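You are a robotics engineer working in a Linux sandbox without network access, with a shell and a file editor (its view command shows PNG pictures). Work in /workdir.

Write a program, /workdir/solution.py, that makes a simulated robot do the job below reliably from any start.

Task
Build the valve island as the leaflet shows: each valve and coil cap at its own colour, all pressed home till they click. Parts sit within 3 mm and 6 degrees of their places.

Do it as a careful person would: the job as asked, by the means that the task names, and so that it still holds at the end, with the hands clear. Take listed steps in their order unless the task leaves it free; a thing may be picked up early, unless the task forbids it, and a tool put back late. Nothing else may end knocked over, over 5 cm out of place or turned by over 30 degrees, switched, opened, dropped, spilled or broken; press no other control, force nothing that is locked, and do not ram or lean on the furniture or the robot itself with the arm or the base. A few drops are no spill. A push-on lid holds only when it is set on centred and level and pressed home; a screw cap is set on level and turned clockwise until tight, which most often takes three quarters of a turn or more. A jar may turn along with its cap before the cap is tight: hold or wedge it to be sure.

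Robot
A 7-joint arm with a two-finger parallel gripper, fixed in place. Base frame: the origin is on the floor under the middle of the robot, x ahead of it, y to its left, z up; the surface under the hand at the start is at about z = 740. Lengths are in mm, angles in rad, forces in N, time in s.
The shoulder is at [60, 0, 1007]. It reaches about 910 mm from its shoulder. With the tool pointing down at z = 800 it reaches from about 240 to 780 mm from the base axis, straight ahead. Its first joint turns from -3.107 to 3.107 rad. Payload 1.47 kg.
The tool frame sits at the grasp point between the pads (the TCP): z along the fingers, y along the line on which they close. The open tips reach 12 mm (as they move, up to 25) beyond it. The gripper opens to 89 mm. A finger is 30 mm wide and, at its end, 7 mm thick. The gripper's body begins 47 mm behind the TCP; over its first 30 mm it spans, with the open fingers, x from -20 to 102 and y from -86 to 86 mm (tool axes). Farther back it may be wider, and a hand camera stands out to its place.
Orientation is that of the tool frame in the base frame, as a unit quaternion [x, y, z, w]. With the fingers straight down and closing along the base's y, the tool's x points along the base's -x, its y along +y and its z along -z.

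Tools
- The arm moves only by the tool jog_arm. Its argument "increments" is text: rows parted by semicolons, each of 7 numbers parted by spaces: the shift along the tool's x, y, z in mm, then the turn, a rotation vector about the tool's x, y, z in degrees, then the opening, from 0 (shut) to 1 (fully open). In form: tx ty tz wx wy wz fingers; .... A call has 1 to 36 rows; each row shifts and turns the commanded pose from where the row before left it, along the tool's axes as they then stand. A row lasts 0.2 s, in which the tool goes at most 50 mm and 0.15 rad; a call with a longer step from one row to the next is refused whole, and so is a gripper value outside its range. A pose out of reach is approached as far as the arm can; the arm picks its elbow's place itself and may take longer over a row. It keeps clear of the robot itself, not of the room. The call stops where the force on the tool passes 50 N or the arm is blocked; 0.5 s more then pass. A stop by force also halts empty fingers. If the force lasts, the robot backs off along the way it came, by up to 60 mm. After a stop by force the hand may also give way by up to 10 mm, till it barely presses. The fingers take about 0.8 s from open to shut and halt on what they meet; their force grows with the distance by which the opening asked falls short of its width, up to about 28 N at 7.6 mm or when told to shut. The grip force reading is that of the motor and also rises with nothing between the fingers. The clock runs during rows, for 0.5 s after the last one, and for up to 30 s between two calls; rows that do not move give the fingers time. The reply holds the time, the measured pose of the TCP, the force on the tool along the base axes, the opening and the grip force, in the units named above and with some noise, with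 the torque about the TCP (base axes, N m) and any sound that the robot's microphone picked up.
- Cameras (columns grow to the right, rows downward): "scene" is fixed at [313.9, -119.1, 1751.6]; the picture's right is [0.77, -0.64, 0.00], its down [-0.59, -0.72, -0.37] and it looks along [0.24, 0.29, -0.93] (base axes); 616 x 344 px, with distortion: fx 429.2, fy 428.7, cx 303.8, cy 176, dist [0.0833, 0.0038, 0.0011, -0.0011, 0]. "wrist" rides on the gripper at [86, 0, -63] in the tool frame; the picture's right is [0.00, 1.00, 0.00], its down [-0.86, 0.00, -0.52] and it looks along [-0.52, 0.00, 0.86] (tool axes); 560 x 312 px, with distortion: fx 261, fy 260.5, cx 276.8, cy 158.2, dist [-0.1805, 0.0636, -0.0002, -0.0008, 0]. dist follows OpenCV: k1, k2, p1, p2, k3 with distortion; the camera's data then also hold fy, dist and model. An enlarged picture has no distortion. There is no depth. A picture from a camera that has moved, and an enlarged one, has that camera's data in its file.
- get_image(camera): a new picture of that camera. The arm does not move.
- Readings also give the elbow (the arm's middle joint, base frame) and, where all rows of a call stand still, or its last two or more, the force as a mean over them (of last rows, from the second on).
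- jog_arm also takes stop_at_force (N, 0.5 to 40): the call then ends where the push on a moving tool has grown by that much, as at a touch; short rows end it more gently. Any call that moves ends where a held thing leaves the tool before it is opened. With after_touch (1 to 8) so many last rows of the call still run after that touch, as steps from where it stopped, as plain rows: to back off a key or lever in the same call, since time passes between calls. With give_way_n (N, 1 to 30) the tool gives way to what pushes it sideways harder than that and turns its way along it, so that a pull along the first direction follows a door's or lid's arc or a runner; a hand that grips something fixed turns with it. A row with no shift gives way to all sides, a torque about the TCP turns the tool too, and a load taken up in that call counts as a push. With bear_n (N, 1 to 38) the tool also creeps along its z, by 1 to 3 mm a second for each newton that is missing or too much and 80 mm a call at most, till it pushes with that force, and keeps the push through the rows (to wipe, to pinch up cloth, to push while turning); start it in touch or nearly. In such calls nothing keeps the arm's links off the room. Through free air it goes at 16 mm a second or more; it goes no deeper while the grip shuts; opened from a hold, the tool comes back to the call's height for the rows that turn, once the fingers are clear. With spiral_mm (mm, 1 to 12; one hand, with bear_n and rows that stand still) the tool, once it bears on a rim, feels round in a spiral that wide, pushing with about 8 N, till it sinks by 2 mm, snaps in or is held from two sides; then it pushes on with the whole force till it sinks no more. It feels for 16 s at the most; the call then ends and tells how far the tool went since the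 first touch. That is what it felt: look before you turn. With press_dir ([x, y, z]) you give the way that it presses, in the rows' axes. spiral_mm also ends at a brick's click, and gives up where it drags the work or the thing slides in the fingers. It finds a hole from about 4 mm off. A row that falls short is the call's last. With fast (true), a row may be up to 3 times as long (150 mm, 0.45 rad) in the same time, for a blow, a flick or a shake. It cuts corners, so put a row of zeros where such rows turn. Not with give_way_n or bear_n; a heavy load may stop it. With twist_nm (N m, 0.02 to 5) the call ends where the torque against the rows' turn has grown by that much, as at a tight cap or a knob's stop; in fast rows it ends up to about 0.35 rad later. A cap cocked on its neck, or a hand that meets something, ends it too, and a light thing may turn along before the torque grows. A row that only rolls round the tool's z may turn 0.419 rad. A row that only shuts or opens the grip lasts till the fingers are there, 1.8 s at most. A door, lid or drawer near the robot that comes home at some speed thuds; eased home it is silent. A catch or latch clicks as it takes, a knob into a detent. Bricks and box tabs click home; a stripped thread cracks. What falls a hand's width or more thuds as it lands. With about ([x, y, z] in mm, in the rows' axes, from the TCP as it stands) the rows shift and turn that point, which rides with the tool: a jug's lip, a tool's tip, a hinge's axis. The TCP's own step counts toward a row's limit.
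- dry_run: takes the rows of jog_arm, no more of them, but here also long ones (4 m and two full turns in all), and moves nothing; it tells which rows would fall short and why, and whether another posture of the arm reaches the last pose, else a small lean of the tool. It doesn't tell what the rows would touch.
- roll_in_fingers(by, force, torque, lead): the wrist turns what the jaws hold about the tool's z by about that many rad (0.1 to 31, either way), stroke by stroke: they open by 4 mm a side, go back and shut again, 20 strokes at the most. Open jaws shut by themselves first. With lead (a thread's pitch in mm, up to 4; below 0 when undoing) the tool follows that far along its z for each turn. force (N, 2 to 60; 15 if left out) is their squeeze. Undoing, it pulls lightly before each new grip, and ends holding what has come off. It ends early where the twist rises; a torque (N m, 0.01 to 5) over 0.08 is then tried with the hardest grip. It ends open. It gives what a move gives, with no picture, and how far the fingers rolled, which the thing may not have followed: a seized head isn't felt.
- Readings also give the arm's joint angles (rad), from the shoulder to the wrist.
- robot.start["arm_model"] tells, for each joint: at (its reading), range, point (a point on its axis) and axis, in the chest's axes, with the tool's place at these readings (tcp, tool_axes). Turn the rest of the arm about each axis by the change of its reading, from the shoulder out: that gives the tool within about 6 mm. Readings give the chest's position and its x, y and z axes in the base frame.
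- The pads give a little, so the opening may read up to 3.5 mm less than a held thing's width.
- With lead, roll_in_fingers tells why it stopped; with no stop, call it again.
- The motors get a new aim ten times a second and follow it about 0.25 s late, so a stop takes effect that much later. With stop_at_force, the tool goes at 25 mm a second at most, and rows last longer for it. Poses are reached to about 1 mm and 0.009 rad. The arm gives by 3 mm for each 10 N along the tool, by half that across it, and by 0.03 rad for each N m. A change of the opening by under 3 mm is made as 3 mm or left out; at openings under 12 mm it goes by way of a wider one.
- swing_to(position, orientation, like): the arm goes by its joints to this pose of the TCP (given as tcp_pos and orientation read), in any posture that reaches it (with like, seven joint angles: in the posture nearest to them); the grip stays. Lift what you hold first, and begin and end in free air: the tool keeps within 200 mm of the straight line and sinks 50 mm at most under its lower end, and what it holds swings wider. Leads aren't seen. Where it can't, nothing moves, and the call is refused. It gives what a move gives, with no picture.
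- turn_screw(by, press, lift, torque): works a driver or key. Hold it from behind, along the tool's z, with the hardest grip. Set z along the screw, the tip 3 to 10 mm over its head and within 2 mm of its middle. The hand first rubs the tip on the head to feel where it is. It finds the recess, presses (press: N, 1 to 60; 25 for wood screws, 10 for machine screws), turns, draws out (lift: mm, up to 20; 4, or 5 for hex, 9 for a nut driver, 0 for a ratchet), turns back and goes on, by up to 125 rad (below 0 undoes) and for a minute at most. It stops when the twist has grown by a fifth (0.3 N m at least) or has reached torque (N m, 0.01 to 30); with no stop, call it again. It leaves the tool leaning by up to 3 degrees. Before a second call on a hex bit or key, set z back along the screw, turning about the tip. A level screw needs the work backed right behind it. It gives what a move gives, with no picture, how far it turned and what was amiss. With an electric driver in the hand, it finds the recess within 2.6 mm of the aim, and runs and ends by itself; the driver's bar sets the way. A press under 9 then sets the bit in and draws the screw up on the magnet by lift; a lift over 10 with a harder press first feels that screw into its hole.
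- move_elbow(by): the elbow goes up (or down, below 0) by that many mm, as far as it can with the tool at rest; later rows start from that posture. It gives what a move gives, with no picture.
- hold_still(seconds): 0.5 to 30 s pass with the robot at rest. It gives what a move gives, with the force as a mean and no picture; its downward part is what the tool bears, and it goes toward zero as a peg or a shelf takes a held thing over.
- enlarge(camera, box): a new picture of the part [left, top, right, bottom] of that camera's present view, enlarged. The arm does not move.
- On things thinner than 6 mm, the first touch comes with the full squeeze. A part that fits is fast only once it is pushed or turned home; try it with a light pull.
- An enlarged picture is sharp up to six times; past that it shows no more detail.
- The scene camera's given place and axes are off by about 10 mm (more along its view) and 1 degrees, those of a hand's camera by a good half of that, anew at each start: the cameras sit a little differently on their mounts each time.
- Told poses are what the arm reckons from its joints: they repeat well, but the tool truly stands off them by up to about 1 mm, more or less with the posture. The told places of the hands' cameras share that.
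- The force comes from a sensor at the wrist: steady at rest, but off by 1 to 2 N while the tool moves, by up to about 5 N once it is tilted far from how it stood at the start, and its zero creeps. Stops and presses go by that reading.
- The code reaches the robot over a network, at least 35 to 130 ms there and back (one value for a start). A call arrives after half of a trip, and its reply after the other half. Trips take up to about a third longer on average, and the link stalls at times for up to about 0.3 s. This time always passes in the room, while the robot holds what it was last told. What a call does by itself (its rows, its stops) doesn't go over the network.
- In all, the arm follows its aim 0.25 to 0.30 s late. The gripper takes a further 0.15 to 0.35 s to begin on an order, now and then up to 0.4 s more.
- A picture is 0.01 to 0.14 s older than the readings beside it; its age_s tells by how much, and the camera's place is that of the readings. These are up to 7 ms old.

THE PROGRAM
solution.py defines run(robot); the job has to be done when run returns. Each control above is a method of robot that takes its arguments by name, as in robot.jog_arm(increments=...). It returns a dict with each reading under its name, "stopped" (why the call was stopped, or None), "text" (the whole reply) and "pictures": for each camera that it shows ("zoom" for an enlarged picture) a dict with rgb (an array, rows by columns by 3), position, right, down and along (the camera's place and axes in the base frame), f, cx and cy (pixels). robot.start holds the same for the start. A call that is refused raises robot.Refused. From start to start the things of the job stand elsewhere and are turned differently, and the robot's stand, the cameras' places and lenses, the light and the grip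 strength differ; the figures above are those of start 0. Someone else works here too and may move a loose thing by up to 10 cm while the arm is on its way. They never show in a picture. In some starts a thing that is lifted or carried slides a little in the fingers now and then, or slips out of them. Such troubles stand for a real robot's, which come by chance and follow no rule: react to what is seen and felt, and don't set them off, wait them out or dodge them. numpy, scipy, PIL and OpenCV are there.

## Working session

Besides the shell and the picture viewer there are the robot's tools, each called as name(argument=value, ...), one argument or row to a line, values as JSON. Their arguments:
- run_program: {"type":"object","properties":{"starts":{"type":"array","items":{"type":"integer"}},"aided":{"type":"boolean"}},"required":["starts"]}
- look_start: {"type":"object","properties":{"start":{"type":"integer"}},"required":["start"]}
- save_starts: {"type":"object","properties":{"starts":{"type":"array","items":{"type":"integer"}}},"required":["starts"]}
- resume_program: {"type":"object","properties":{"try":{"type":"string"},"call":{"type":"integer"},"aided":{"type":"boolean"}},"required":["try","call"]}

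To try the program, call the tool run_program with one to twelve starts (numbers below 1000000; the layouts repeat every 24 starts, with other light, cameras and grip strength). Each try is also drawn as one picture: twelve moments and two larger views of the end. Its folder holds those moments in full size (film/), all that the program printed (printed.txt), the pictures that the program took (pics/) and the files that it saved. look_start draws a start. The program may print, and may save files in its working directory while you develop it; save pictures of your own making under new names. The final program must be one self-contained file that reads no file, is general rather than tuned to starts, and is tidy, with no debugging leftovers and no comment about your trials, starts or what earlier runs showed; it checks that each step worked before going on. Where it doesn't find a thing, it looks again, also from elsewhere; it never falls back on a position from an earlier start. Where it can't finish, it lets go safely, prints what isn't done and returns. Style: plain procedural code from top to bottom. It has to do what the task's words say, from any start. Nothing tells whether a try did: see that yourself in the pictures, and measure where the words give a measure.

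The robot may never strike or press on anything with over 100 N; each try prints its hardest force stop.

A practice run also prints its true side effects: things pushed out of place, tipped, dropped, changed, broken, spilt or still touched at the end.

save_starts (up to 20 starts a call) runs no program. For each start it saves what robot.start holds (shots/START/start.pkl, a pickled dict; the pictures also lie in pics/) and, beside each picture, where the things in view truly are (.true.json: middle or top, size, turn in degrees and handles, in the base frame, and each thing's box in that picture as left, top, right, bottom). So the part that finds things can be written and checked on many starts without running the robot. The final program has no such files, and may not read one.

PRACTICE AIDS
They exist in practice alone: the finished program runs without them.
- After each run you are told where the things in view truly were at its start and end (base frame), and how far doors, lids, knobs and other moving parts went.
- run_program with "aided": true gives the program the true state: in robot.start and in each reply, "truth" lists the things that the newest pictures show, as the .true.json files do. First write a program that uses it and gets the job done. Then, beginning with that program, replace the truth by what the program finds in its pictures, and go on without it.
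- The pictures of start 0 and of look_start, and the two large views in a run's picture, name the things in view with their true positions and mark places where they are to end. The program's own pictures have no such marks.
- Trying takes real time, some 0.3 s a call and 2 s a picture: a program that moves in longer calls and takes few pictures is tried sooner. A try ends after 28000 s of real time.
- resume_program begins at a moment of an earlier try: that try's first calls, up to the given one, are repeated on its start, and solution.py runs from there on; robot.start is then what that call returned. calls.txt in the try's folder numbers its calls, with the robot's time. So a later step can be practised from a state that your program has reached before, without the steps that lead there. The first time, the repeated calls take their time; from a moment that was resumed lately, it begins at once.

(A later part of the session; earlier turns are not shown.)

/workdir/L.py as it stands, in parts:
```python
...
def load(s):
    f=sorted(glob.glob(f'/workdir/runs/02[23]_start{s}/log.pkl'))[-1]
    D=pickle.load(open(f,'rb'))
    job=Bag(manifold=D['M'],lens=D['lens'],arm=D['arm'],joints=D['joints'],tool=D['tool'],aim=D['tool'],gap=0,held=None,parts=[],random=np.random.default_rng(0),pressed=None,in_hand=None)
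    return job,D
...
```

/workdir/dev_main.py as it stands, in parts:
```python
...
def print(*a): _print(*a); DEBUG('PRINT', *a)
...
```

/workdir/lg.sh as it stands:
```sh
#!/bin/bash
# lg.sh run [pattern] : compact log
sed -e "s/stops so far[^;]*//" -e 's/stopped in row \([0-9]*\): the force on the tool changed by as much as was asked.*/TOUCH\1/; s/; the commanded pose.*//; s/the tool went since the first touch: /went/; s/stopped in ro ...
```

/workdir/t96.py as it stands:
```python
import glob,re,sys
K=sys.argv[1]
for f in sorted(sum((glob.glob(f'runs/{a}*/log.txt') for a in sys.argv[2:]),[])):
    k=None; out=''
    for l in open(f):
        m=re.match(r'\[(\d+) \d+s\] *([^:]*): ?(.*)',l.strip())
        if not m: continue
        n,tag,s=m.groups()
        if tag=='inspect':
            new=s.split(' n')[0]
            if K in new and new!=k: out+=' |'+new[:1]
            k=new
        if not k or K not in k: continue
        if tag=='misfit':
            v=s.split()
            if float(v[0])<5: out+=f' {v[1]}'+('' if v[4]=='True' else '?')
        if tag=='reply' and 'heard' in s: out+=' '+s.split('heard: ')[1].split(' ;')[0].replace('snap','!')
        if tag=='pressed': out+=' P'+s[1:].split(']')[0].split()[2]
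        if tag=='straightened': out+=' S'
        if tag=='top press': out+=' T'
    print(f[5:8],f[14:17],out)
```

resume_program(
  try="059_start264",
  call=608,
  aided=true,
)

```text
start 264: the program ran to its end; ended at 1009 s after 33 calls; force stops 0; side effects: none; picture: runs/060_start264/film.png
truly, at the start (base frame, mm): solenoid coil middle [674.0, -2.0, 753.0], turned 163.0 degrees; solenoid coil middle [574.0, -181.0, 762.0], turned 101.0 degrees; solenoid coil middle [707.0, 57.0, 753.0], turned 10.0 degrees; solenoid coil middle [760.0, -143.0, 753.0], turned 95.0 degrees; green valve middle [432.0, 437.0, 752.0], turned -67.0 degrees; green coil cap middle [525.0, -98.0, 756.0], turned -82.0 degrees; blue valve middle [410.0, 277.0, 752.0], turned 23.0 degrees; blue coil cap middle [532.0, -148.0, 756.0], turned -82.0 degrees; red valve middle [599.0, 409.0, 787.0], turned -90.0 degrees; red coil cap middle [539.0, -197.0, 756.0], turned -82.0 degrees; yellow valve middle [599.0, 337.0, 787.0], turned -90.0 degrees; yellow coil cap middle [664.0, 91.0, 747.0], turned 32.0 degrees; bronze silencer middle [504.0, 47.0, 747.0], turned 136.0 degrees; bronze silencer middle [533.0, 118.0, 751.0], turned 1.0 degrees; inlet elbow middle [604.0, 281.0, 749.0], turned -46.0 degrees
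truly, at the end (base frame, mm): solenoid coil middle [586.0, 153.0, 813.0], turned -92.0 degrees; solenoid coil middle [588.0, 110.0, 813.0], turned -90.0 degrees; solenoid coil middle [587.0, 65.0, 813.0], turned -90.0 degrees; solenoid coil middle [589.0, 198.0, 822.0], turned -89.0 degrees; green valve middle [579.0, 197.0, 808.0], turned -90.0 degrees; green coil cap middle [589.0, 197.0, 844.0], turned -73.0 degrees; blue valve middle [577.0, 153.0, 799.0], turned -90.0 degrees; blue coil cap middle [532.0, -148.0, 756.0], turned -82.0 degrees; red valve middle [577.0, 109.0, 799.0], turned -90.0 degrees; red coil cap middle [539.0, -197.0, 756.0], turned -82.0 degrees; yellow valve middle [577.0, 65.0, 799.0], turned -90.0 degrees; yellow coil cap middle [664.0, 91.0, 747.0], turned 32.0 degrees; bronze silencer middle [504.0, 47.0, 747.0], turned 136.0 degrees; bronze silencer middle [408.0, 138.0, 747.0], turned 0.0 degrees; inlet elbow middle [611.0, 277.0, 749.0], turned -47.0 degrees; coil board middle [564.0, -143.0, 750.0], turned -82.0 degrees
[('green valve', [577.0, 197.0, 799.0], 0), ('green coil cap', [587.0, 197.0, 835.0], 0)] True True
[{'name': 'green coil cap', 'centre': [587.0, 197.0, 835.0], 'size': [19.0, 19.0, 14.0], 'yaw': -74.0, 'tilt': 0, 'foot_top_z': [828.0, 842.0]}]
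0.0 2.6 
0.1 6.9 
0.1 10.7 
0.2 14.8 
0.9 16.6 
1.1 17.8 
1.3 18.7 
5.6 10.8 
[('green valve', [579.0, 197.0, 808.0], 0), ('green coil cap', [589.0, 197.0, 844.0], 0)] False False
[{'name': 'green coil cap', 'centre': [589.0, 197.0, 844.0], 'size': [19.0, 19.0, 14.0], 'yaw': -73.0, 'tilt': 0, 'foot_top_z': [837.0, 851.0]}]
```

```bash
cd /workdir && for k in valve silencer elbow cap; do echo == $k; python3 t96.py $k 04 05 | grep pop | cut -c1-170; done; grep -h "heard" runs/0[45]*/log.txt | grep reply | sed 's/.*heard: //; s/ ;.*//' | sort | uniq -c; python3 t96.py valve 059
```

```text
== valve
== silencer
057 258  |s P0.4 0.5? S 0.6? ! T -0.8 P-1.5 0.6? S ! pop ! -0.5
059 263  |s P1.4 1.3? S 1.8? ! T -0.1 P1.2 1.6? S ! pop ! 0.3 T -0.1
== elbow
== cap
042 212  |g ! P0.1 0.5 |b ! P-4. pop ! -0.5 |r ! P-4.2 pop ! -0.3 |y ! P0. 0.3
052 247  |g 0.7 |b 0.9 |r 0.5 |y 1.2 pop P7. P8.7 |g 0.6 |b 0.5 |r 0.4 |g 0.2 |b 0.3 |r 0.0
054 256  |g ! P-0.4 0.3 |b ! P-0.1 0.3 |r ! P-0.9 -0.4 |y ! P-3.2 pop 1.1 |g -0.0 |b 0.2 |r -0.3 |y 1.1
059 263  |g ! P1.8 1.3 |b ! P-0.1 2.4 |r ! P-4.7 pop ! -0.1 T 0.6 |y ! P2. 1.5 |g 1.2 |b -0.6 |r -0.1 |y 0.6
      7 pop
    301 snap
      9 thud
059 263  |g ! P-1.6 2.2 T -0.5 |b ! P-0.9 2.3 |r ! P-1.7 1.2 T 1.1 |y ! P-0.4 1.7
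059 264  |g P-2.4 3.1? S ! -0.2 |b ! P-1.5 -0.2 T -0.8 |r ! P0.9 0.1 |y ! P-6.8 0.1 T -0.6
059 265  |g ! P-0.4 -0.2 |b ! P-2.6 -0.4 T -0.3 |r ! P-0.7 -0.1 |y ! P1.5 -0.0
059 266  |g ! P-2.6 -0.8 T -0.8 |b ! P-1.2 -0.8 |r P-4.4 2.9? S ! -1.0 T -1.1 |y ! P-0.3 0.3 T -0.0
059 267  |g ! P0.1 0.6 |b ! P-0.1 -0.2 |r ! P-0.1 0.5 |y ! P-4.4 0.5 T 0.2
059 268  |g ! P-1.3 0.1 T 0.1 |b ! P-2. -0.0 T -0.6 |r ! P-3.2 0.4 T -0.1 |y ! P-0.1 -0.1
```

```bash
cd /workdir && ./lg.sh 059_start265 | grep -v "push:" | awk '/PRINT: coil: the part is not where/{f=1} f{print; n++} n>85{exit}' | cut -c1-170
```

```text
[367] PRINT: coil: the part is not where it was
[374] inspect: coil n3 c0.00 e0.00 
[415] survey: missing []
[424] inspect: coil n3 c0.79 e0.54 
[424] misfit: 304.3 -51.1 0.5 124.5 False False
[424] move: coil cost 0.6 axis [ 1. -0. -0.] lean 1/0 w24.0 open 32.0 way 0 at [237. 42. -23.]
[429] glance: coil n1 c0.90 e0.62 near 0.62 far 0.65 moved [-0.4 0.3 -0.2 0. 0.2 0.2]
[433] grip: gap 24.1 for 24.0 slack [-0. 0. 0.2 0. 0.1 -0. ] F[0.2, -0.7, 0.0]
[438] glance: coil n1 c0.93 e0.60 near 0.60 far 0.63 moved [-0.3 0.1 -0. -0. 0.1 0.1]
[440] lowered: [-0.3 0.5 26.8] F[0.3, -1.0, 0.1] gap 24.1 TOUCH9
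[442] [0.5, -0.9, 0.3] went[-1.9, 0.6, -26.5] ; SANK
[442] felt: [ 0.4 -1.2 0.2] F[0.5, -0.9, 0.3] gap 24.1 went[-1.9, 0.6, -26.5] ; SANK
[443] lowered: [-0.1 0.1 0.2] F[-0.4, -0.9, 3.0] gap 24.1 
[447] pressed: [0. 0.1 0.2] F[0.2, -0.4, 12.2] gap 24.1 
[448] eased: [ 0.3 -0.8 0.3] [ 0. 0. 0. 0. 0. -0.]
[457] inspect: coil n3 c0.86 e0.68 
[457] misfit: 0.3 -0.3 1.5 -0.6 False False
[463] inspect: coil n3 c0.82 e0.58 
[463] misfit: 266.3 -61.4 90.5 -146.8 False False
[463] move: coil cost 8.0 axis [-0. -1. 0.] lean 30/60 w28.1 open 36.0 way 1 at [-184. -215. -20.]
[467] glance: coil n1 c0.92 e0.56 near 0.56 far 0.71 moved [-0.3 0.5 -0.2 0.1 0. 0.2]
[471] grip: gap 28.0 for 28.1 slack [ 0.2 0. -0.1 -0. 0.1 -0. ] F[0.6, -0.7, 0.3]
[478] glance: coil n1 c0.79 e0.63 near 0.63 far 0.65 moved [-0.2 -0. -0.2 -0.1 0.1 0.1]
[479] PRINT: coil: the hand met something, or lost what it held
[493] inspect: coil n3 c0.88 e0.64 
[493] misfit: 187.6 -60.6 89.5 -173.8 False False
[493] move: coil cost 8.1 axis [ 0. -1. 0.] lean 29/60 w28.1 open 36.0 way 5 at [ -0. -185. -20.]
[497] glance: coil n1 c0.93 e0.67 near 0.67 far 0.70 moved [ 0.2 -0.1 0.3 -0. -0.1 -0. ]
[501] grip: gap 28.0 for 28.1 slack [-0.3 -0. -0.1 -0. 0.2 -0. ] F[0.6, -1.2, 0.2]
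[506] glance: coil n1 c0.79 e0.57 near 0.57 far 0.60 moved [ 0.2 0.1 0.2 -0. -0. 0.1]
[507] PRINT: coil: the hand met something, or lost what it held
[522] inspect: coil n3 c0.88 e0.59 
[522] misfit: 184.1 -61.2 90.8 -150.6 False False
[522] move: coil cost 10.7 axis [ 0. 0. -1.] lean 2/0 w26.2 open 34.0 way 2 at [ -12. -187. -20.]
[528] glance: coil n1 c0.96 e0.66 near 0.66 far 0.76 moved [-0.1 0.3 -0.1 0.1 -0. 0. ]
[530] touched at: 8.8
[530] PRINT: coil: the fingers met something
[537] inspect: coil n3 c0.89 e0.59 
[537] misfit: 183.9 -60.9 90.2 -166.4 False False
[537] move: coil cost 10.7 axis [-0. -0. 1.] lean 1/0 w26.2 open 34.0 way 14 at [ -13. -187. -20.]
[541] glance: coil n1 c0.96 e0.57 near 0.57 far 0.67 moved [-0.3 -0.2 -0.2 -0.1 0. 0.1]
[543] touched at: 9.1
[543] PRINT: coil: the fingers met something
[551] inspect: coil n3 c0.88 e0.59 
[551] misfit: 184.4 -60.6 90.2 -176.2 False False
[551] move: coil cost 11.2 axis [-0. -0. 1.] lean 43/45 w26.2 open 34.0 way 8 at [ -13. -187. -20.]
[555] glance: coil n1 c0.95 e0.64 near 0.64 far 0.73 moved [ 0.3 0.2 0.1 0.1 -0.1 -0. ]
[559] grip: gap 26.0 for 26.2 slack [-0.6 0. -0.3 0. 0. -0. ] F[0.3, -1.3, 0.3]
[563] glance: coil n1 c0.93 e0.51 near 0.51 far 0.64 moved [ 0.2 -0.1 0.1 0. -0.1 -0.1]
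[565] set down at: 2.9
[573] inspect: coil n3 c0.90 e0.63 
[573] misfit: 185.0 -59.3 89.6 89.5 False False
[573] move: coil cost 6.1 axis [ 1. 0. -0.] lean 60/30 w24.0 open 32.0 way 9 at [ -25. -175. -18.]
[578] glance: coil n1 c0.88 e0.61 near 0.61 far 0.65 moved [-0.3 0.4 -0.2 0.1 0.1 0. ]
[580] touched at: 11.5
[580] PRINT: coil: the fingers met something
[587] inspect: coil n3 c0.88 e0.61 
[587] misfit: 151.3 -51.8 0.6 138.8 False False
[587] move: coil cost 0.6 axis [1. 0. 0.] lean 1/0 w24.0 open 32.0 way 0 at [161. 69. -24.]
[591] glance: coil n1 c0.90 e0.66 near 0.66 far 0.66 moved [-0.4 0.4 -0.2 0.2 0.1 -0. ]
[595] grip: gap 24.1 for 24.0 slack [-0.2 -0. 0.4 -0. 0.1 0. ] F[0.3, -0.7, 0.5]
[599] glance: coil n1 c0.88 e0.59 near 0.59 far 0.59 moved [0.1 0.1 0.2 0. 0. 0.1]
[601] lowered: [ 0.2 -0.4 26.1] F[-0.1, -0.3, 0.2] gap 24.1 TOUCH9
[603] [0.3, -0.7, 0.8] went[-0.9, 0.2, -26.4] ; SANK
[603] felt: [ 0.4 -1.1 -0.2] F[0.3, -0.7, 0.8] gap 24.1 went[-0.9, 0.2, -26.4] ; SANK
[604] lowered: [-0.1 0.2 -0.2] F[-0.4, -0.6, 3.2] gap 24.1 
[606] pressed: [-0.1 0.3 -0.1] F[-1.6, -0.1, 12.2] gap 24.1 
[607] eased: [ 0.3 -0.8 1.1] [ 0.1 0.1 0.1 -0. -0. -0. ]
[616] inspect: coil n3 c0.83 e0.66 
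[616] misfit: 0.3 -0.1 1.0 -0.2 False False
[623] inspect: coil n3 c0.91 e0.67 
[623] misfit: 243.7 -51.4 0.5 12.5 False False
[623] move: coil cost 1.7 axis [ 1. -0. -0.] lean 0/0 w24.0 open 32.0 way 0 at [291. 104. -23.]
[627] glance: coil n1 c0.91 e0.54 near 0.54 far 0.62 moved [-0.4 -0.3 -0.2 -0.1 0.1 0. ]
[631] grip: gap 24.1 for 24.0 slack [-0.4 -0. -0.5 -0. 0.1 -0. ] F[0.4, -0.7, 0.8]
[635] glance: coil n1 c0.94 e0.61 near 0.61 far 0.61 moved [-0.4 0.3 -0.2 0.1 0.1 0.1]
[637] lowered: [0.2 0.1 0.3] F[0.5, -0.9, 0.9] gap 24.1 TOUCH20
[640] pressed: [ 0.1 0.1 -0. ] F[-0.5, -0.1, 13.4] gap 24.1 
[641] eased: [ 0.5 -1.2 0.8] [ 0.1 -0. 0. 0. -0. 0. ]
[650] inspect: coil n3 c0.80 e0.71 
[650] misfit: 0.2 0.3 0.9 -0.5 False False
[656] inspect: green cap n3 c1.00 e0.61 
[656] misfit: 271.0 -77.6 2.1 0 False False
[656] move: green cap cost 1.4 axis [ 1. -0. -0.] lean 2/0 w19.0 open 26.0 way 0 at [196. -58. -23.]
[660] glance: green cap n1 c0.99 e0.45 near 0.45 far 0.49 moved [ 0. -0.1 0. -0. -0. 0. ]
[664] grip: gap 18.8 for 19.0 slack [ 0.3 -0. -0.4 -0. 0.2 -0. ] F[0.4, -1.2, 0.7]
```

View /workdir/runs/059_start265/film.png

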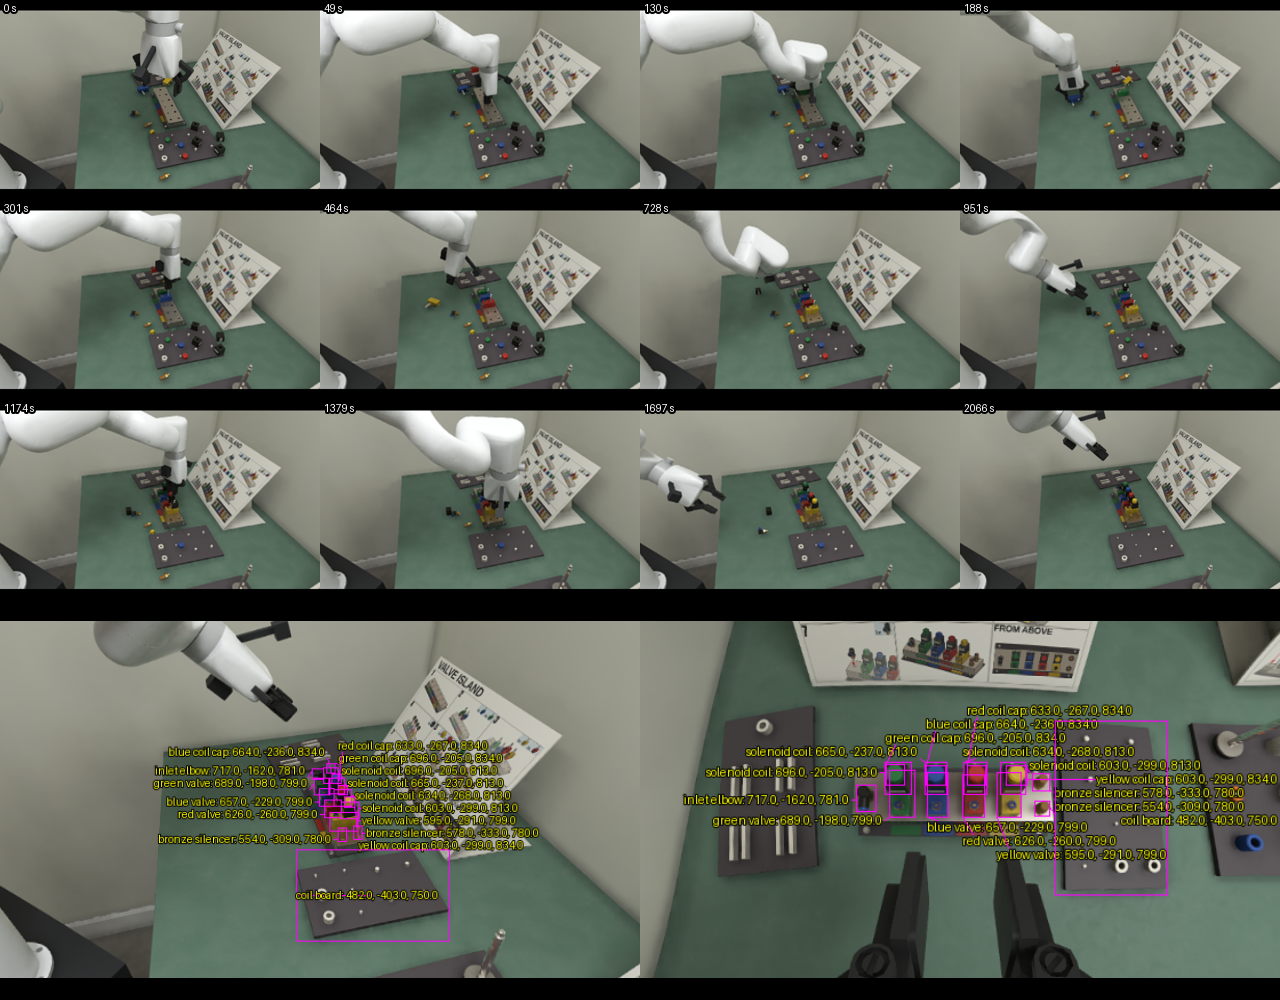

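```bash
cd /workdir && grep -E "^\[(479|48[0-6]|507|530|531|543|544|580|581) " runs/059_start265/log.txt | cut -c1-260; sed -n '476,482p;526,533p;540,545p;577,582p' runs/059_start265/calls.txt | cut -c1-260; ls runs/059_start265/pics | wc -l; ls runs/059_start265/pics | sed -n 1,5p
```

```text
[479 874s]   reply: jog_arm [0.3, -1.4, 0.1] stopped in row 1: the force on the tool changed by as much as was asked; the commanded pose now lies on the row's line, as far along as the tool got
[479 874s] PRINT: coil: the hand met something, or lost what it held
[485 891s]   reply: jog_arm [0.5, -0.9, -0.4] stopped in row 12: the force on the tool changed by as much as was asked; the commanded pose now lies on the row's line, as far along as the tool got
[507 932s]   reply: jog_arm [0.8, -1.8, -0.4] stopped in row 1: the force on the tool changed by as much as was asked; the commanded pose now lies on the row's line, as far along as the tool got
[507 932s] PRINT: coil: the hand met something, or lost what it held
[530 973s]   reply: jog_arm [0.2, -0.9, 0.9] stopped in row 5: the force on the tool changed by as much as was asked; the commanded pose now lies on the row's line, as far along as the tool got
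[530 973s] touched at: 8.8
[530 973s] PRINT: coil: the fingers met something
[543 997s]   reply: jog_arm [0.2, -1.1, 0.6] stopped in row 5: the force on the tool changed by as much as was asked; the commanded pose now lies on the row's line, as far along as the tool got
[543 997s] touched at: 9.1
[543 997s] PRINT: coil: the fingers met something
[580 1064s]   reply: jog_arm [0.6, -0.8, 0.9] stopped in row 5: the force on the tool changed by as much as was asked; the commanded pose now lies on the row's line, as far along as the tool got
[580 1064s] touched at: 11.5
[580 1064s] PRINT: coil: the fingers met something
476 760.3 s swing_to
477 764.0 s jog_arm
478 764.1 s enlarge
479 765.4 s jog_arm
480 766.2 s jog_arm
481 770.0 s jog_arm
482 774.5 s swing_to
526 867.5 s swing_to
527 870.9 s jog_arm
528 870.9 s enlarge
529 871.8 s jog_arm
530 873.6 s jog_arm
531 877.5 s jog_arm
532 878.9 s swing_to
533 878.9 s enlarge
540 897.2 s jog_arm
541 897.3 s enlarge
542 898.4 s jog_arm
543 900.2 s jog_arm
544 904.1 s jog_arm
545 905.4 s swing_to
577 972.1 s jog_arm
578 972.2 s enlarge
579 973.1 s jog_arm
580 974.8 s jog_arm
581 978.6 s jog_arm
582 981.0 s swing_to
714
000_scene.json
000_scene.png
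000_wrist.json
000_wrist.png
002_zoom.json
```

```bash
cd /workdir && ls runs/059_start265/pics | grep png | awk -F_ '$1>=476 && $1<=590' | tr '\n' ' '; python3 - <<'E'
import cv2,glob,numpy as np,os
d='/workdir/runs/059_start265/pics/'
ims=[]
for n in (478,506,518,520,522,528,533,541,555,569,571,578):
    f=d+f'{n:03d}_zoom.png'
    if os.path.exists(f):
        im=cv2.resize(cv2.imread(f),(320,320)); cv2.putText(im,str(n),(5,20),0,0.6,(0,255,255),2); ims.append(im)
while len(ims)%4: ims.append(ims[0]*0)
cv2.imwrite('/workdir/v/m265.png',np.vstack([np.hstack(ims[i:i+4]) for i in range(0,len(ims),4)]))
E
```

```text
484_zoom.png 498_zoom.png 500_zoom.png 503_zoom.png 506_zoom.png 508_zoom.png 510_zoom.png 514_zoom.png 525_zoom.png 537_zoom.png 539_zoom.png 541_zoom.png 545_zoom.png 555_zoom.png 566_zoom.png 568_zoom.png 572_zoom.png 578_zoom.png 583_zoom.png 585_zoom.png 587_zoom.png 
```

View /workdir/v/m265.png

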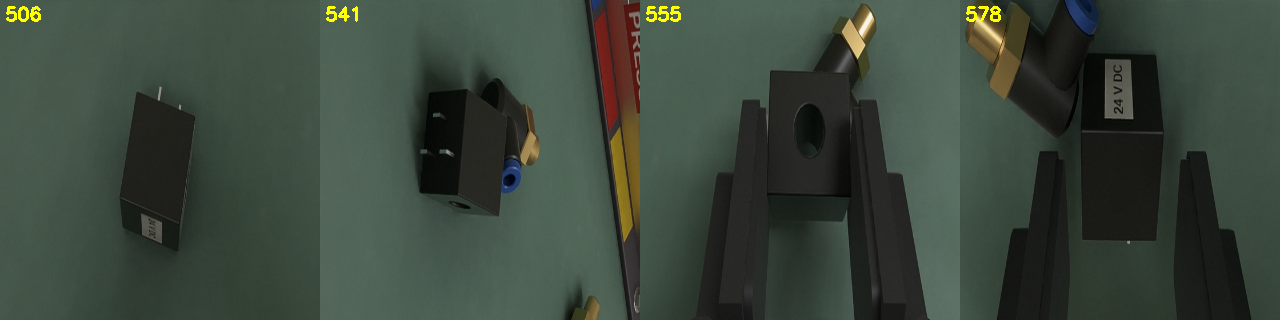

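```bash
cd /workdir && cat src/60_search.py && sed -n '/^def free_spot/,/^def [a-z]*_[a-z]*(.*):$/p' src/70_plan.py | head -40; python3 - <<'E'
import pickle,numpy as np
R=pickle.load(open('/workdir/runs/059_start265/rec.pkl','rb'))
for e in R:
    if e.tag=='survey':
        M=np.linalg.inv(e.manifold)
        print(e.call,[(n,None if p is None else (M@p)[:3,3].round().tolist()) for n,p in e.parts if n=='elbow'])
    if e.tag=='inspect' and e.name=='elbow': print('insp',e.call,(M@e.pose)[:3,3].round())
E
```

```text
# ---------------------------------------------------------------- finding the parts

DIRECTIONS = unit(np.random.default_rng(0).normal(size=(300, 3)))
CUBE_TURNS = Rotation.create_group("O").as_matrix()
ROUND = 12


def outer_corners(solids):
    hull = ConvexHull(np.concatenate([body.corners for body in solids]))
    return hull.points[hull.vertices]


def make_kind(name, solids, core, lookalikes, closing_axes, rests,
              twins=1, lead=9, latches=True, rocks=False, spins=False):
    """A kind of part.

    Its core is the solid that catches the eye; turned by a lookalike, it looks much the same. It can be turned
    into so many twins without a change, and it enters its seat at the height of its lead. A rest is the direction
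    that points down when it lies on the table, the risk that it topples, and directions from which it falls so.
    It may latch with a click, rock when it lies on its side, and spin in its hole.
    """
    form = shape(solids, 1.0)
    rough = shape(solids, form.radius / 13)
    faces, middle = rough.faces, (solids[core].corners.min(0) + solids[core].corners.max(0)) / 2
    shown = [faces.area * np.maximum(0, faces.normal @ d) * ~hidden(solids, faces.at, 1e4 * d) for d in DIRECTIONS]
    kind = Bag(name=name, solids=solids, form=form, rough=rough, shown=np.array(shown, np.float32), middle=middle,
               core=solids[core], hull=outer_corners(solids), bulk=outer_corners([s for s in solids if not s.thin]),
               materials=np.array([MATERIALS.index(body.material) for body in solids])[faces.solid],
               lookalikes=pose(lookalikes, middle - lookalikes @ middle), rests=rests, lead=lead,
               latches=latches, rocks=rocks, spins=spins,
               twins=pose(turn(Z, np.arange(twins) * 360 / twins)), round=twins == ROUND)
    kind.grips = make_grips(kind, closing_axes)
    return kind


def make_kinds():
    def tipped(degrees, toward):
        return toward * np.sin(np.radians(degrees)) - Z * np.cos(np.radians(degrees))

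    every_way = [X, -X, Y, -Y, Z, -Z]
    rolls = np.concatenate([turn(X, flip) @ turn(Z, np.arange(0, 60, 15)) for flip in (0, 180)])
    tumbles = np.concatenate([turn(X, np.arange(0, 360, 90)), turn(Y, np.array([90, 270]))])
    coil_rests = [(down, 0, []) for down in (-Z, X, -X, -Y)]
    valve_rests = [(-Z, 3, [])] + [(down, 0, []) for down in every_way[:4]]
    cap_rests = [(-Z, 0, [tipped(30, Y)]), (Y, 0.5, [tipped(105, Y)])]
    elbow_rests = [(-Z, 10, []), (Y, 0.5, [tipped(115, Y), heading(77), heading(103)]),
                   *((tipped(93, side), 0, [tipped(120, side)]) for side in (X, -X))]
    silencer_rests = [(-Z, 6, []), (tipped(94, Y), 0, [tipped(94, heading(105))])]
    kinds = [make_kind("coil", coil_solids(), 0, CUBE_TURNS, every_way, coil_rests, lead=35, latches=False),
             make_kind("elbow", elbow_solids(), 2, CUBE_TURNS, every_way, elbow_rests, rocks=True, spins=True),
             make_kind("silencer", silencer_solids(), 2, rolls, [*heading(np.arange(0, 60, 10)), Z, -Z],
                       silencer_rests, twins=6, spins=True)]
    for colour in STATIONS:
        kinds += [make_kind(f"{colour} valve", valve_solids(colour), 0, CUBE_TURNS, every_way, valve_rests),
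                  make_kind(f"{colour} cap", cap_solids(colour), 0, tumbles, [X, Z, -Z], cap_rests, twins=ROUND)]
    return {kind.name: kind for kind in kinds}


def pixel_indices(view, x, y, z):
    """Indices into the flat picture for points in the camera's frame, and which of the points are in sight."""
    height, width = view.bins.shape
    scale = np.float32(view.f) / np.maximum(z, 1)
    u = np.clip(x * scale + np.float32(view.centre[0] + 0.5), 0, width - 1).astype(np.int32)
    v = np.clip(y * scale + np.float32(view.centre[1] + 0.5), 0, height - 1).astype(np.int32)
    where = v * width + u
    return where, view.nearness.take(where) * (np.maximum(z, 4) - 2) < 1


def rough_scores(kind, poses, views):
    """How well the colours of a part in each of many poses explain the views."""
    points = np.c_[kind.rough.faces.at, np.ones(len(kind.materials))].T.astype(np.float32)
    total = np.zeros(len(poses))
    for view in views:
        to_camera = inverse(view.pose) @ poses
        shown = kind.shown[((inverse(to_camera)[:, :3, 3] - kind.middle) @ DIRECTIONS.T).argmax(1)]
        where, visible = pixel_indices(view, *np.swapaxes(to_camera[:, :3], 0, 1).astype(np.float32) @ points)
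        total += (shown * visible * gain(view, kind.materials, where)).sum(1)
    return total


def raised(job, kind, poses):
    """Poses lifted out of the table and the plates on it, where they sink in."""
    return shifted(poses, np.maximum(0, intrusion(job.ground, poses, kind.bulk, 0) - 1)[:, None] * Z)


def climb(job, kind, poses, views, steps):
    """Improves poses by random moves of a falling size (in mm), and thins them out. The best comes first."""
    for step, keep in steps:
        count = len(poses) * 24
        shifts, twists = job.random.normal(size=(2, count, 3)) * step * job.random.random((2, count, 1))
        turns = Rotation.from_rotvec(twists / kind.form.radius * 1.5).as_matrix()
        moves = pose(turns, kind.middle - turns @ kind.middle + shifts).reshape(len(poses), -1, 4, 4)
        moves[:, 0] = np.eye(4)
        moved = raised(job, kind, (poses[:, None] @ moves).reshape(-1, 4, 4)).reshape(moves.shape)
        scores = rough_scores(kind, moved.reshape(-1, 4, 4), views).reshape(len(poses), -1)
        order = np.argsort(-scores.max(1))[:keep]
        poses = moved[order, scores.argmax(1)[order]]
    return poses


def judge(kind, placed, views):
    """How well a pose explains the views: a score to rank poses by, and the shares of colours and edges that fit."""
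    area = fitting = colour_score = length = matched = 0.0
    for view in views:
        scale = np.linalg.norm(view.pose[:3, 3] - carry(placed, kind.middle)) / view.f
        nearness, materials = view.nearness / np.float32(1.004), np.full(view.bins.shape, -1, np.int8)
        paint(view, kind.solids, placed, nearness, materials)
        where = np.flatnonzero(materials >= 0)
        gains = gain(view, materials.take(where).astype(int), where) * scale ** 2
        area += len(where) * scale ** 2
        fitting += (gains > 0).sum() * scale ** 2
        colour_score += gains.sum()
        k = seen_edges(kind.form, placed, view)
        if len(k):
            m = edge_matches(kind.form, placed, view, k, max(3, int(1.5 / scale)))
            length += m.length.sum() * scale
            matched += m.length @ m.merit * scale
    return Bag(pose=placed, score=colour_score + 8 * (matched - 0.35 * length), area=area,
               colours=fitting / max(area, 1), edges=matched / max(length, 1))


def settle(job, kind, placed, views):
    """The best fit among a pose and those that look like it."""
    rivals = climb(job, kind, placed @ kind.lookalikes, views, [(3, 24), (3, 16), (2, 12), (2, 8), (1, 8), (1, 6)])
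    fitted = np.array([fit_edges(kind.form, p, views, (3, 2.5, 2, 1.5, 1.2, 1)) for p in [placed, *rivals]])
    fits = [judge(kind, p, views) for p in raised(job, kind, fitted)]
    return max(fits, key=lambda fit: fit.score)


def fit_at(job, kind, point, views):
    """The best fit of a part whose core lies near a point."""
    turns = Rotation.random(2000, job.random).as_matrix()
    poses = raised(job, kind, pose(turns, point - turns @ kind.middle))
    poses = poses[np.argsort(-rough_scores(kind, poses, views))[:40]]
    steps = [(6, 40), (6, 30), (5, 20), (4, 14), (4, 10), (3, 6), (3, 4), (2, 3), (2, 2), (1, 1)]
    return settle(job, kind, climb(job, kind, poses, views, steps)[0], views)


def likely_places(kind, views, points, count):
    """Those of the points where most of the views show a patch of the colour of a part's core."""
    size = np.sort(np.ptp(kind.core.corners, axis=0))[1]
    total, seen = np.zeros((2, len(points)))
    for view in views:
        everywhere = np.arange(view.bins.size).reshape(view.bins.shape)
        patches = np.maximum(gain(view, MATERIALS.index(kind.core.material), everywhere), -0.5)
        width = int(0.7 * size * view.f / np.linalg.norm(view.pose[:3, 3] - points, axis=1).min()) | 1
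        patches = cv2.blur(cv2.blur(patches, (width,) * 2), (width,) * 2)
        where, visible = pixel_indices(view, *carry(inverse(view.pose), points).T)
        total, seen = total + visible * patches.take(where), seen + visible
    merit, places = total / (seen + 1), []
    least = max(0.1, 0.4 * merit.max())
    while len(places) < count and merit.max() > least:
        places.append(points[merit.argmax()])
        merit[np.linalg.norm((points - places[-1])[:, :2], axis=1) < 25] = 0
    return places


def best_views(views, point, count=5):
    """Views that show a point well, each from another place."""
    chosen = []
    for view in sorted(views, key=lambda v: np.abs(project(v, point) / v.bins.shape[::-1] - 0.5).max()):
        apart = all(np.linalg.norm(view.pose[:3, 3] - other.pose[:3, 3]) > 10 for other in chosen)
        if apart and in_sight(view, point[None])[0]:
            chosen.append(view)
    return sorted(chosen, key=lambda v: np.linalg.norm(v.pose[:3, 3] - point) / v.f)[:count]


def convincing(job, part, fit):
    """Whether a fit explains the pictures well, and does not reach deep into another part."""
    heart = carry(fit.pose, (part.kind.core.corners + part.kind.middle) / 2)
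    others = [other for other in job.parts if other is not part and other.pose is not None]
    buried = any(depth_inside(other.kind.core, carry(inverse(other.pose), heart)).max() > 1 for other in others)
    return bool(fit.area > 150 and fit.colours > 0.55 and fit.edges > 0.3) and not buried


def search_points(job):
    """Points over all the free table, where the middle of a loose part may be."""
    cells = grid(*(range(0, size, 4) for size in MAP_SIZE)).astype(int)
    cells = cells[~job.foreign[tuple(cells.T)] & (np.abs(cells[:, 0] + MAP_CORNER[0]) < 470)]
    ground = job.ground.layers[0][tuple(cells.T)]
    return np.concatenate([carry(job.manifold, np.c_[cells + MAP_CORNER, ground + up]) for up in (8, 16, 26)])


def find_loose_parts(job, views, lost):
    """Looks in the views for each part that is not home: large ones first, and a lost one among what is left."""
    points = search_points(job)
    for part in job.parts:
        part.pose = part.pose if part.home else None
    for view in views:
        imagine(job, view, placed_parts(job))
    for part in sorted(job.parts, key=lambda part: (part is lost, -part.kind.form.radius)):
        if not part.home:
            fits = []
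            for place in likely_places(part.kind, views, points, 3):
                chosen = best_views(views, place)
                if chosen:
                    fit = fit_at(job, part.kind, place, chosen)
                    fits += [(fit.score / (len(chosen) + 0.5), fit)] * convincing(job, part, fit)
            if fits:
                part.pose = max(fits, key=lambda entry: entry[0])[1].pose
                for view in views:
                    add_to(view, [(part.kind.solids, part.pose)])
def free_spot(job, room):
    """A pose on the table in front of the manifold, far from all things."""
    free = ndimage.distance_transform_edt(room.layers[BARE][::4, ::4] < 1 - MANIFOLD_HEIGHT) * 4
    x, y = np.indices(free.shape) * 4 + MAP_CORNER[:, None, None]
    merit = np.where(y > -230, np.minimum(free, 110) - 0.1 * np.hypot(x, y + 170), -np.inf)
    return job.manifold @ pose(place=(x.flat[merit.argmax()], y.flat[merit.argmax()], -MANIFOLD_HEIGHT))


def lying_on(spot, kind, down, drop):
64 [('elbow', [10.0, -139.0, -22.0])]
415 [('elbow', [210.0, 307.0, -24.0])]
insp 931 [219. 382.  20.]
972 [('elbow', [12.0, -134.0, -22.0])]
insp 979 [  12. -135.  -22.]
insp 1003 [ 103. -238.  -22.]
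insp 1029 [ 100. -206.  -23.]
insp 1058 [-113.    1.   -1.]
insp 1085 [-111.    1.   -1.]
insp 1109 [-112.    0.   -1.]
```

```bash
cd /workdir && python3 - <<'E'
import pickle,numpy as np,glob
R=pickle.load(open('/workdir/runs/059_start265/rec.pkl','rb'))
for e in R:
    if e.tag=='survey':
        M=np.linalg.inv(e.manifold)
        print(e.call,[(n,None if p is None else (M@p)[:3,3].round().astype(int).tolist()) for n,p in e.parts[4:]])
E
./lg.sh 059_start265 | grep -v "push:" | awk '{n=substr($1,2)+0} n>=780 && n<=985' | cut -c1-150; cat src/35_room.py | sed -n 1,112p
```

```text
64 [('coil', [224, 132, -21]), ('coil', [161, 69, -24]), ('coil', [290, 106, -24]), ('coil', [237, 42, -24]), ('green cap', [196, -57, -23]), ('blue cap', [232, -17, -23]), ('red cap', [281, -21, -23]), ('yellow cap', [143, -100, -24]), ('silencer', [329, -100, -24]), ('silencer', [86, -101, -23]), ('elbow', [10, -139, -22])]
415 [('coil', [236, 43, -23]), ('coil', [-183, -189, -20]), ('coil', [161, 69, -23]), ('coil', [290, 104, -23]), ('green cap', [196, -57, -23]), ('blue cap', [232, -17, -23]), ('red cap', [279, -19, -21]), ('yellow cap', [142, -100, -23]), ('silencer', [330, -100, -24]), ('silencer', [86, -101, -24]), ('elbow', [210, 307, -24])]
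972 [('coil', [-66, 10, 28]), ('coil', [-25, -175, -18]), ('coil', [22, 10, 28]), ('coil', [66, 10, 28]), ('green cap', [-66, 9, 55]), ('blue cap', [232, -18, -23]), ('red cap', [22, 9, 55]), ('yellow cap', [66, 10, 55]), ('silencer', [108, 17, 0]), ('silencer', [109, -17, -1]), ('elbow', [12, -134, -22])]
[784] inspect: silencer n3 c0.95 e0.54 
[784] misfit: 267.0 -41.7 94.7 8.1 False False
[784] move: silencer cost 7.5 axis [ 1. 0. -0.] lean 50/45 w13.4 open 22.0 way 0 at [ 332. -108. -24.]
[789] glance: silencer n1 c0.97 e0.60 near 0.60 far 0.61 moved [ 0.1 0.1 0.1 -0. 0. 0. ]
[793] grip: gap 12.3 for 13.4 slack [-0.1 -0. -0.4 0. 0.1 0. ] F[0.1, -1.3, 0.7]
[798] glance: silencer n1 c0.90 e0.55 near 0.55 far 0.60 moved [-0.1 0.1 -0. -0. 0. 0. ]
[800] lowered: [0.2 0.2 0.7] F[0.2, -0.7, 0.9] gap 12.3 TOUCH8
[801] pressed: [0.2 0. 0.5] F[0.2, -1.1, 4.4] gap 12.3 
[802] eased: [ 0.3 -0.5 1.3] [-0.1 -0. -0.1 -0. 0. 0. ]
[810] inspect: silencer n3 c0.98 e0.67 
[810] misfit: 0.1 1.0 0.7 -0.3 False False
[814] glance: silencer n1 c0.99 e0.65 near 0.65 far 0.66 moved [-0.1 0.4 -0. 0.1 -0. 0. ]
[818] grip: gap 14.8 for 17.3 slack [-0.5 -0. 0.4 0. -0.1 0. ] F[-0.2, -0.7, 0.3]
[819] straightened: [ 0.1 -0.7 0.1] [0.11, 0.04, 0.02] [-0.2 0.1 0.3 0. -0. -0. ]
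[823] [-1.8, -0.4, 15.7] heard: snap
[832] inspect: silencer n3 c0.96 e0.66 
[832] misfit: 0.3 -0.3 0.6 1.2 True True
[839] inspect: silencer n3 c0.94 e0.52 
[839] misfit: 102.3 -41.8 95.4 14.6 False False
[839] move: silencer cost 5.7 axis [ 1. -0. -0.] lean 50/45 w13.4 open 22.0 way 0 at [ 86. -102. -24.]
[846] glance: silencer n1 c0.97 e0.60 near 0.60 far 0.61 moved [-0. 0.1 0. 0.1 0. -0. ]
[850] grip: gap 12.3 for 13.4 slack [-0.9 0. -0.2 -0. 0.1 0. ] F[0.3, -1.3, 0.8]
[852] refused: [-0.4 -0. -0. 2.8 0.2 -0.5 -0.1] [-0.5 0.1 -0. 2.5 0.7 0.1 0.6]
[863] glance: silencer n1 c0.93 e0.48 near 0.48 far 0.54 moved [-0.2 -0. -0.2 -0. 0. 0. ]
[865] lowered: [-0.1 -0. 0.6] F[0.2, -1.1, 1.2] gap 12.3 TOUCH8
[866] pressed: [-0. -0.1 0.3] F[-0.3, -0.9, 4.9] gap 12.3 
[867] eased: [ 0.3 -1. 1.1] [-0. 0. -0.1 -0. -0. -0. ]
[876] inspect: silencer n3 c0.97 e0.64 
[876] misfit: 1.2 -0.9 0.6 1.0 False False
[881] glance: silencer n1 c0.99 e0.62 near 0.62 far 0.64 moved [-0.3 -0.4 -0.2 -0.1 0.1 -0. ]
[885] grip: gap 13.2 for 14.4 slack [ 0.4 0. 0.4 0. -0.1 -0. ] F[-0.3, -1.0, 0.5]
[886] straightened: [-3.1 0.3 1.3] [0.2, 0.05, 0.06] [-1.5 0.3 0.2 -0. -0. -0. ]
[891] [-3.4, 1.0, 19.9] heard: snap
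[901] inspect: silencer n3 c0.99 e0.68 
[901] misfit: 0.3 -0.4 0.2 -1.6 True False
[915] top press: [-0.3 0.3 -0.7] F[-0.1, -1.3, 0.9] gap 0.0 
[924] inspect: silencer n3 c0.97 e0.64 
[924] misfit: 0.8 -0.8 0.3 -2.0 True True
[931] inspect: elbow n3 c0.00 e0.00 
[972] survey: missing []
[979] inspect: elbow n3 c0.92 e0.55 
[979] misfit: 186.2 -40.3 97.1 -99.2 False False
[979] move: elbow cost 16.4 axis [-0.1 1. 0. ] lean 7/5 w28.3 open 42.0 way 8 at [ 12. -135. -22.]
[984] glance: elbow n1 c0.92 e0.57 near 0.57 far 0.62 moved [ 0.2 0.1 0.2 0. -0. -0. ]


# ---------------------------------------------------------------- the hand's shape and the room around it

FULL_GAP = 88.8
CLEARANCES = (0, 1, 4, 8, 18, 70)
BARE, TIGHT, ROOMY, BODY, SWING, LINK = range(6)
MAP_CORNER, MAP_SIZE = np.array([-520, -330]), np.array([1160, 680])
SKY = 2000.0
SWING_FLOOR = 60.0
LINE_OF_SIGHT = np.linspace((86, 0, -63), (18, 0, 18), 25)


def tip_reach(gap):
    """How far the fingertips stand beyond the TCP. The fingers swing on parallel links."""
    return np.sqrt(55 ** 2 - (gap / 2 - 9) ** 2) - 30.0


@cache
def hand_shape(shut, opened):
    """The hand in the tool's frame, with all that its fingers sweep between two gaps."""
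    def slab(side, *outline):
        return solid([(s * x, side * y, z) for x, y, z in outline for s in (-1, 1)], "hand")

    inner, outer, tip, back = shut / 2, opened / 2, tip_reach(shut), tip_reach(opened) - 38
    fingers = [slab(side, (15, inner, tip), (15, outer + 7, tip), (15, inner, back), (15, outer + 7, back),
                    (9, outer + 13, tip - 9), (9, outer + 18, back)) for side in (-1, 1)]
    links = [slab(side, (14, inner + 2, back), (14, outer + 18, back), (15, outer + 50, back - 24),
                  (15, outer + 50, back - 42), (15, 12, -50), (15, 45, -95))
             for side in (-1, 1)]
    body = [solid([*grid((-22, 22), (-46, 46), (-47,)), *grid((-35, 35), (-50, 50), (-90, -155))], "hand"),
            block("hand", (-55, -30), (-17, 17), (-125, -80)),
            block("hand", (72, 104), (-24, 24), (-100, -61)),
            solid([*grid((72, 104), (-14, 14), (-98,)), *grid((30,), (-14, 14), (-110, -155))], "hand"),
            lathe("hand", [(-155, 90), (-225, 90)], sides=8)]
    fine, rough = shape(fingers, 2.4), shape(links + body, 7)
    fine, rough = [np.concatenate([s.corners, s.edges.at, s.faces.at]) for s in (fine, rough)]
    return Bag(fingers=fingers + links, solids=fingers + links + body, points=np.concatenate([fine, rough]),
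               levels=np.repeat([TIGHT, BODY], [len(fine), len(rough)]))


def footprint(corners, size):
    """The cells of a map that a convex set of corners (given in cells) covers."""
    border = cv2.convexHull(np.round(corners[:, 1::-1] * 16).astype(np.int32))
    return cv2.fillConvexPoly(np.zeros(size, np.uint8), border, 1, shift=4)


def height_map(job, things):
    """The heights of things (solids and their pose) in the manifold's frame, in cells of 1 mm."""
    heights = np.full(MAP_SIZE, -MANIFOLD_HEIGHT, np.float32)
    for solids, placed in things:
        to_map = shifted(inverse(job.manifold) @ placed, [*-MAP_CORNER, 0])
        for body in solids:
            corners = carry(to_map, body.corners)
            low, high = np.clip([corners.min(0)[:2], corners.max(0)[:2] + 2], 0, MAP_SIZE).astype(int)
            cells = grid(*map(range, low, high), [0])
            enter, leave = ray_span(body, carry(inverse(to_map), cells), to_map[2, :3])
            window = heights[low[0]:high[0], low[1]:high[1]]
            np.maximum(window, np.where(enter < leave, leave, -np.inf).reshape(window.shape), out=window)
    return heights


def as_room(job, layers):
    return Bag(layers=np.array(layers, np.float32), to_cells=shifted(inverse(job.manifold), [*(0.5 - MAP_CORNER), 0]))


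def make_room(job, heights):
    """A height map, grown by each of the clearances."""
    layers, grown = [], 0
    for clearance in CLEARANCES:
        while grown < clearance:
            step = clearance - grown if clearance - grown > 20 else min(5, clearance - grown)
            form = cv2.MORPH_RECT if step > 20 else cv2.MORPH_ELLIPSE
            heights, grown = cv2.dilate(heights, cv2.getStructuringElement(form, (2 * step + 1,) * 2)), grown + step
        layers.append(heights + clearance)
    layers[SWING] = np.maximum(layers[SWING], SWING_FLOOR)
    return as_room(job, layers)


def placed_parts(job, without=None):
    return [(part.kind.solids, part.pose) for part in job.parts if part.pose is not None and part is not without]


def room_of(job, things):
    """The room with its fixtures, all that is foreign, and these things."""
    return make_room(job, np.maximum(job.standing, height_map(job, things)))


def in_batches(poses, points):
    """For one batch of the poses after the other: its slice, and x, y and z of the points in each of its poses."""
    frames, points = poses[:, :3].astype(np.float32), np.c_[points, np.ones(len(points))].astype(np.float32)
    size = 300000 // len(points) + 1
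    for first in range(0, len(frames), size):
        yield np.s_[first:first + size], np.swapaxes(frames[first:first + size], 0, 1) @ points.T


def intrusion(room, poses, points, levels):
    """For each pose, how far it has to rise till all its points are clear (below 0: they are)."""
    out = np.zeros(len(poses))
    for batch, (x, y, z) in in_batches(room.to_cells @ poses, points):
        x, y = (np.clip(v, 0, size - 1).astype(np.int32) for v, size in zip((x, y), MAP_SIZE))
        out[batch] = (room.layers.take((levels * MAP_SIZE[0] + x) * MAP_SIZE[1] + y) - z).max(1)
    return out


def arm_intrusion(job, room, joints):
    """How far the forearm and the wrist come too near to the room, for a stack of postures."""
    points, _, _ = arm_frames(job.arm, joints)
    elbow, wrist, flange = points[:, 3], points[:, 5], points[:, 6]
    along = [elbow + share * (wrist - elbow) for share in np.linspace(0, 1, 6)] + [flange]
    places = pose(place=np.stack(along, 1).reshape(-1, 3))
    return intrusion(room, places, np.zeros((1, 3)), LINK).reshape(len(joints), -1).max(1)
```

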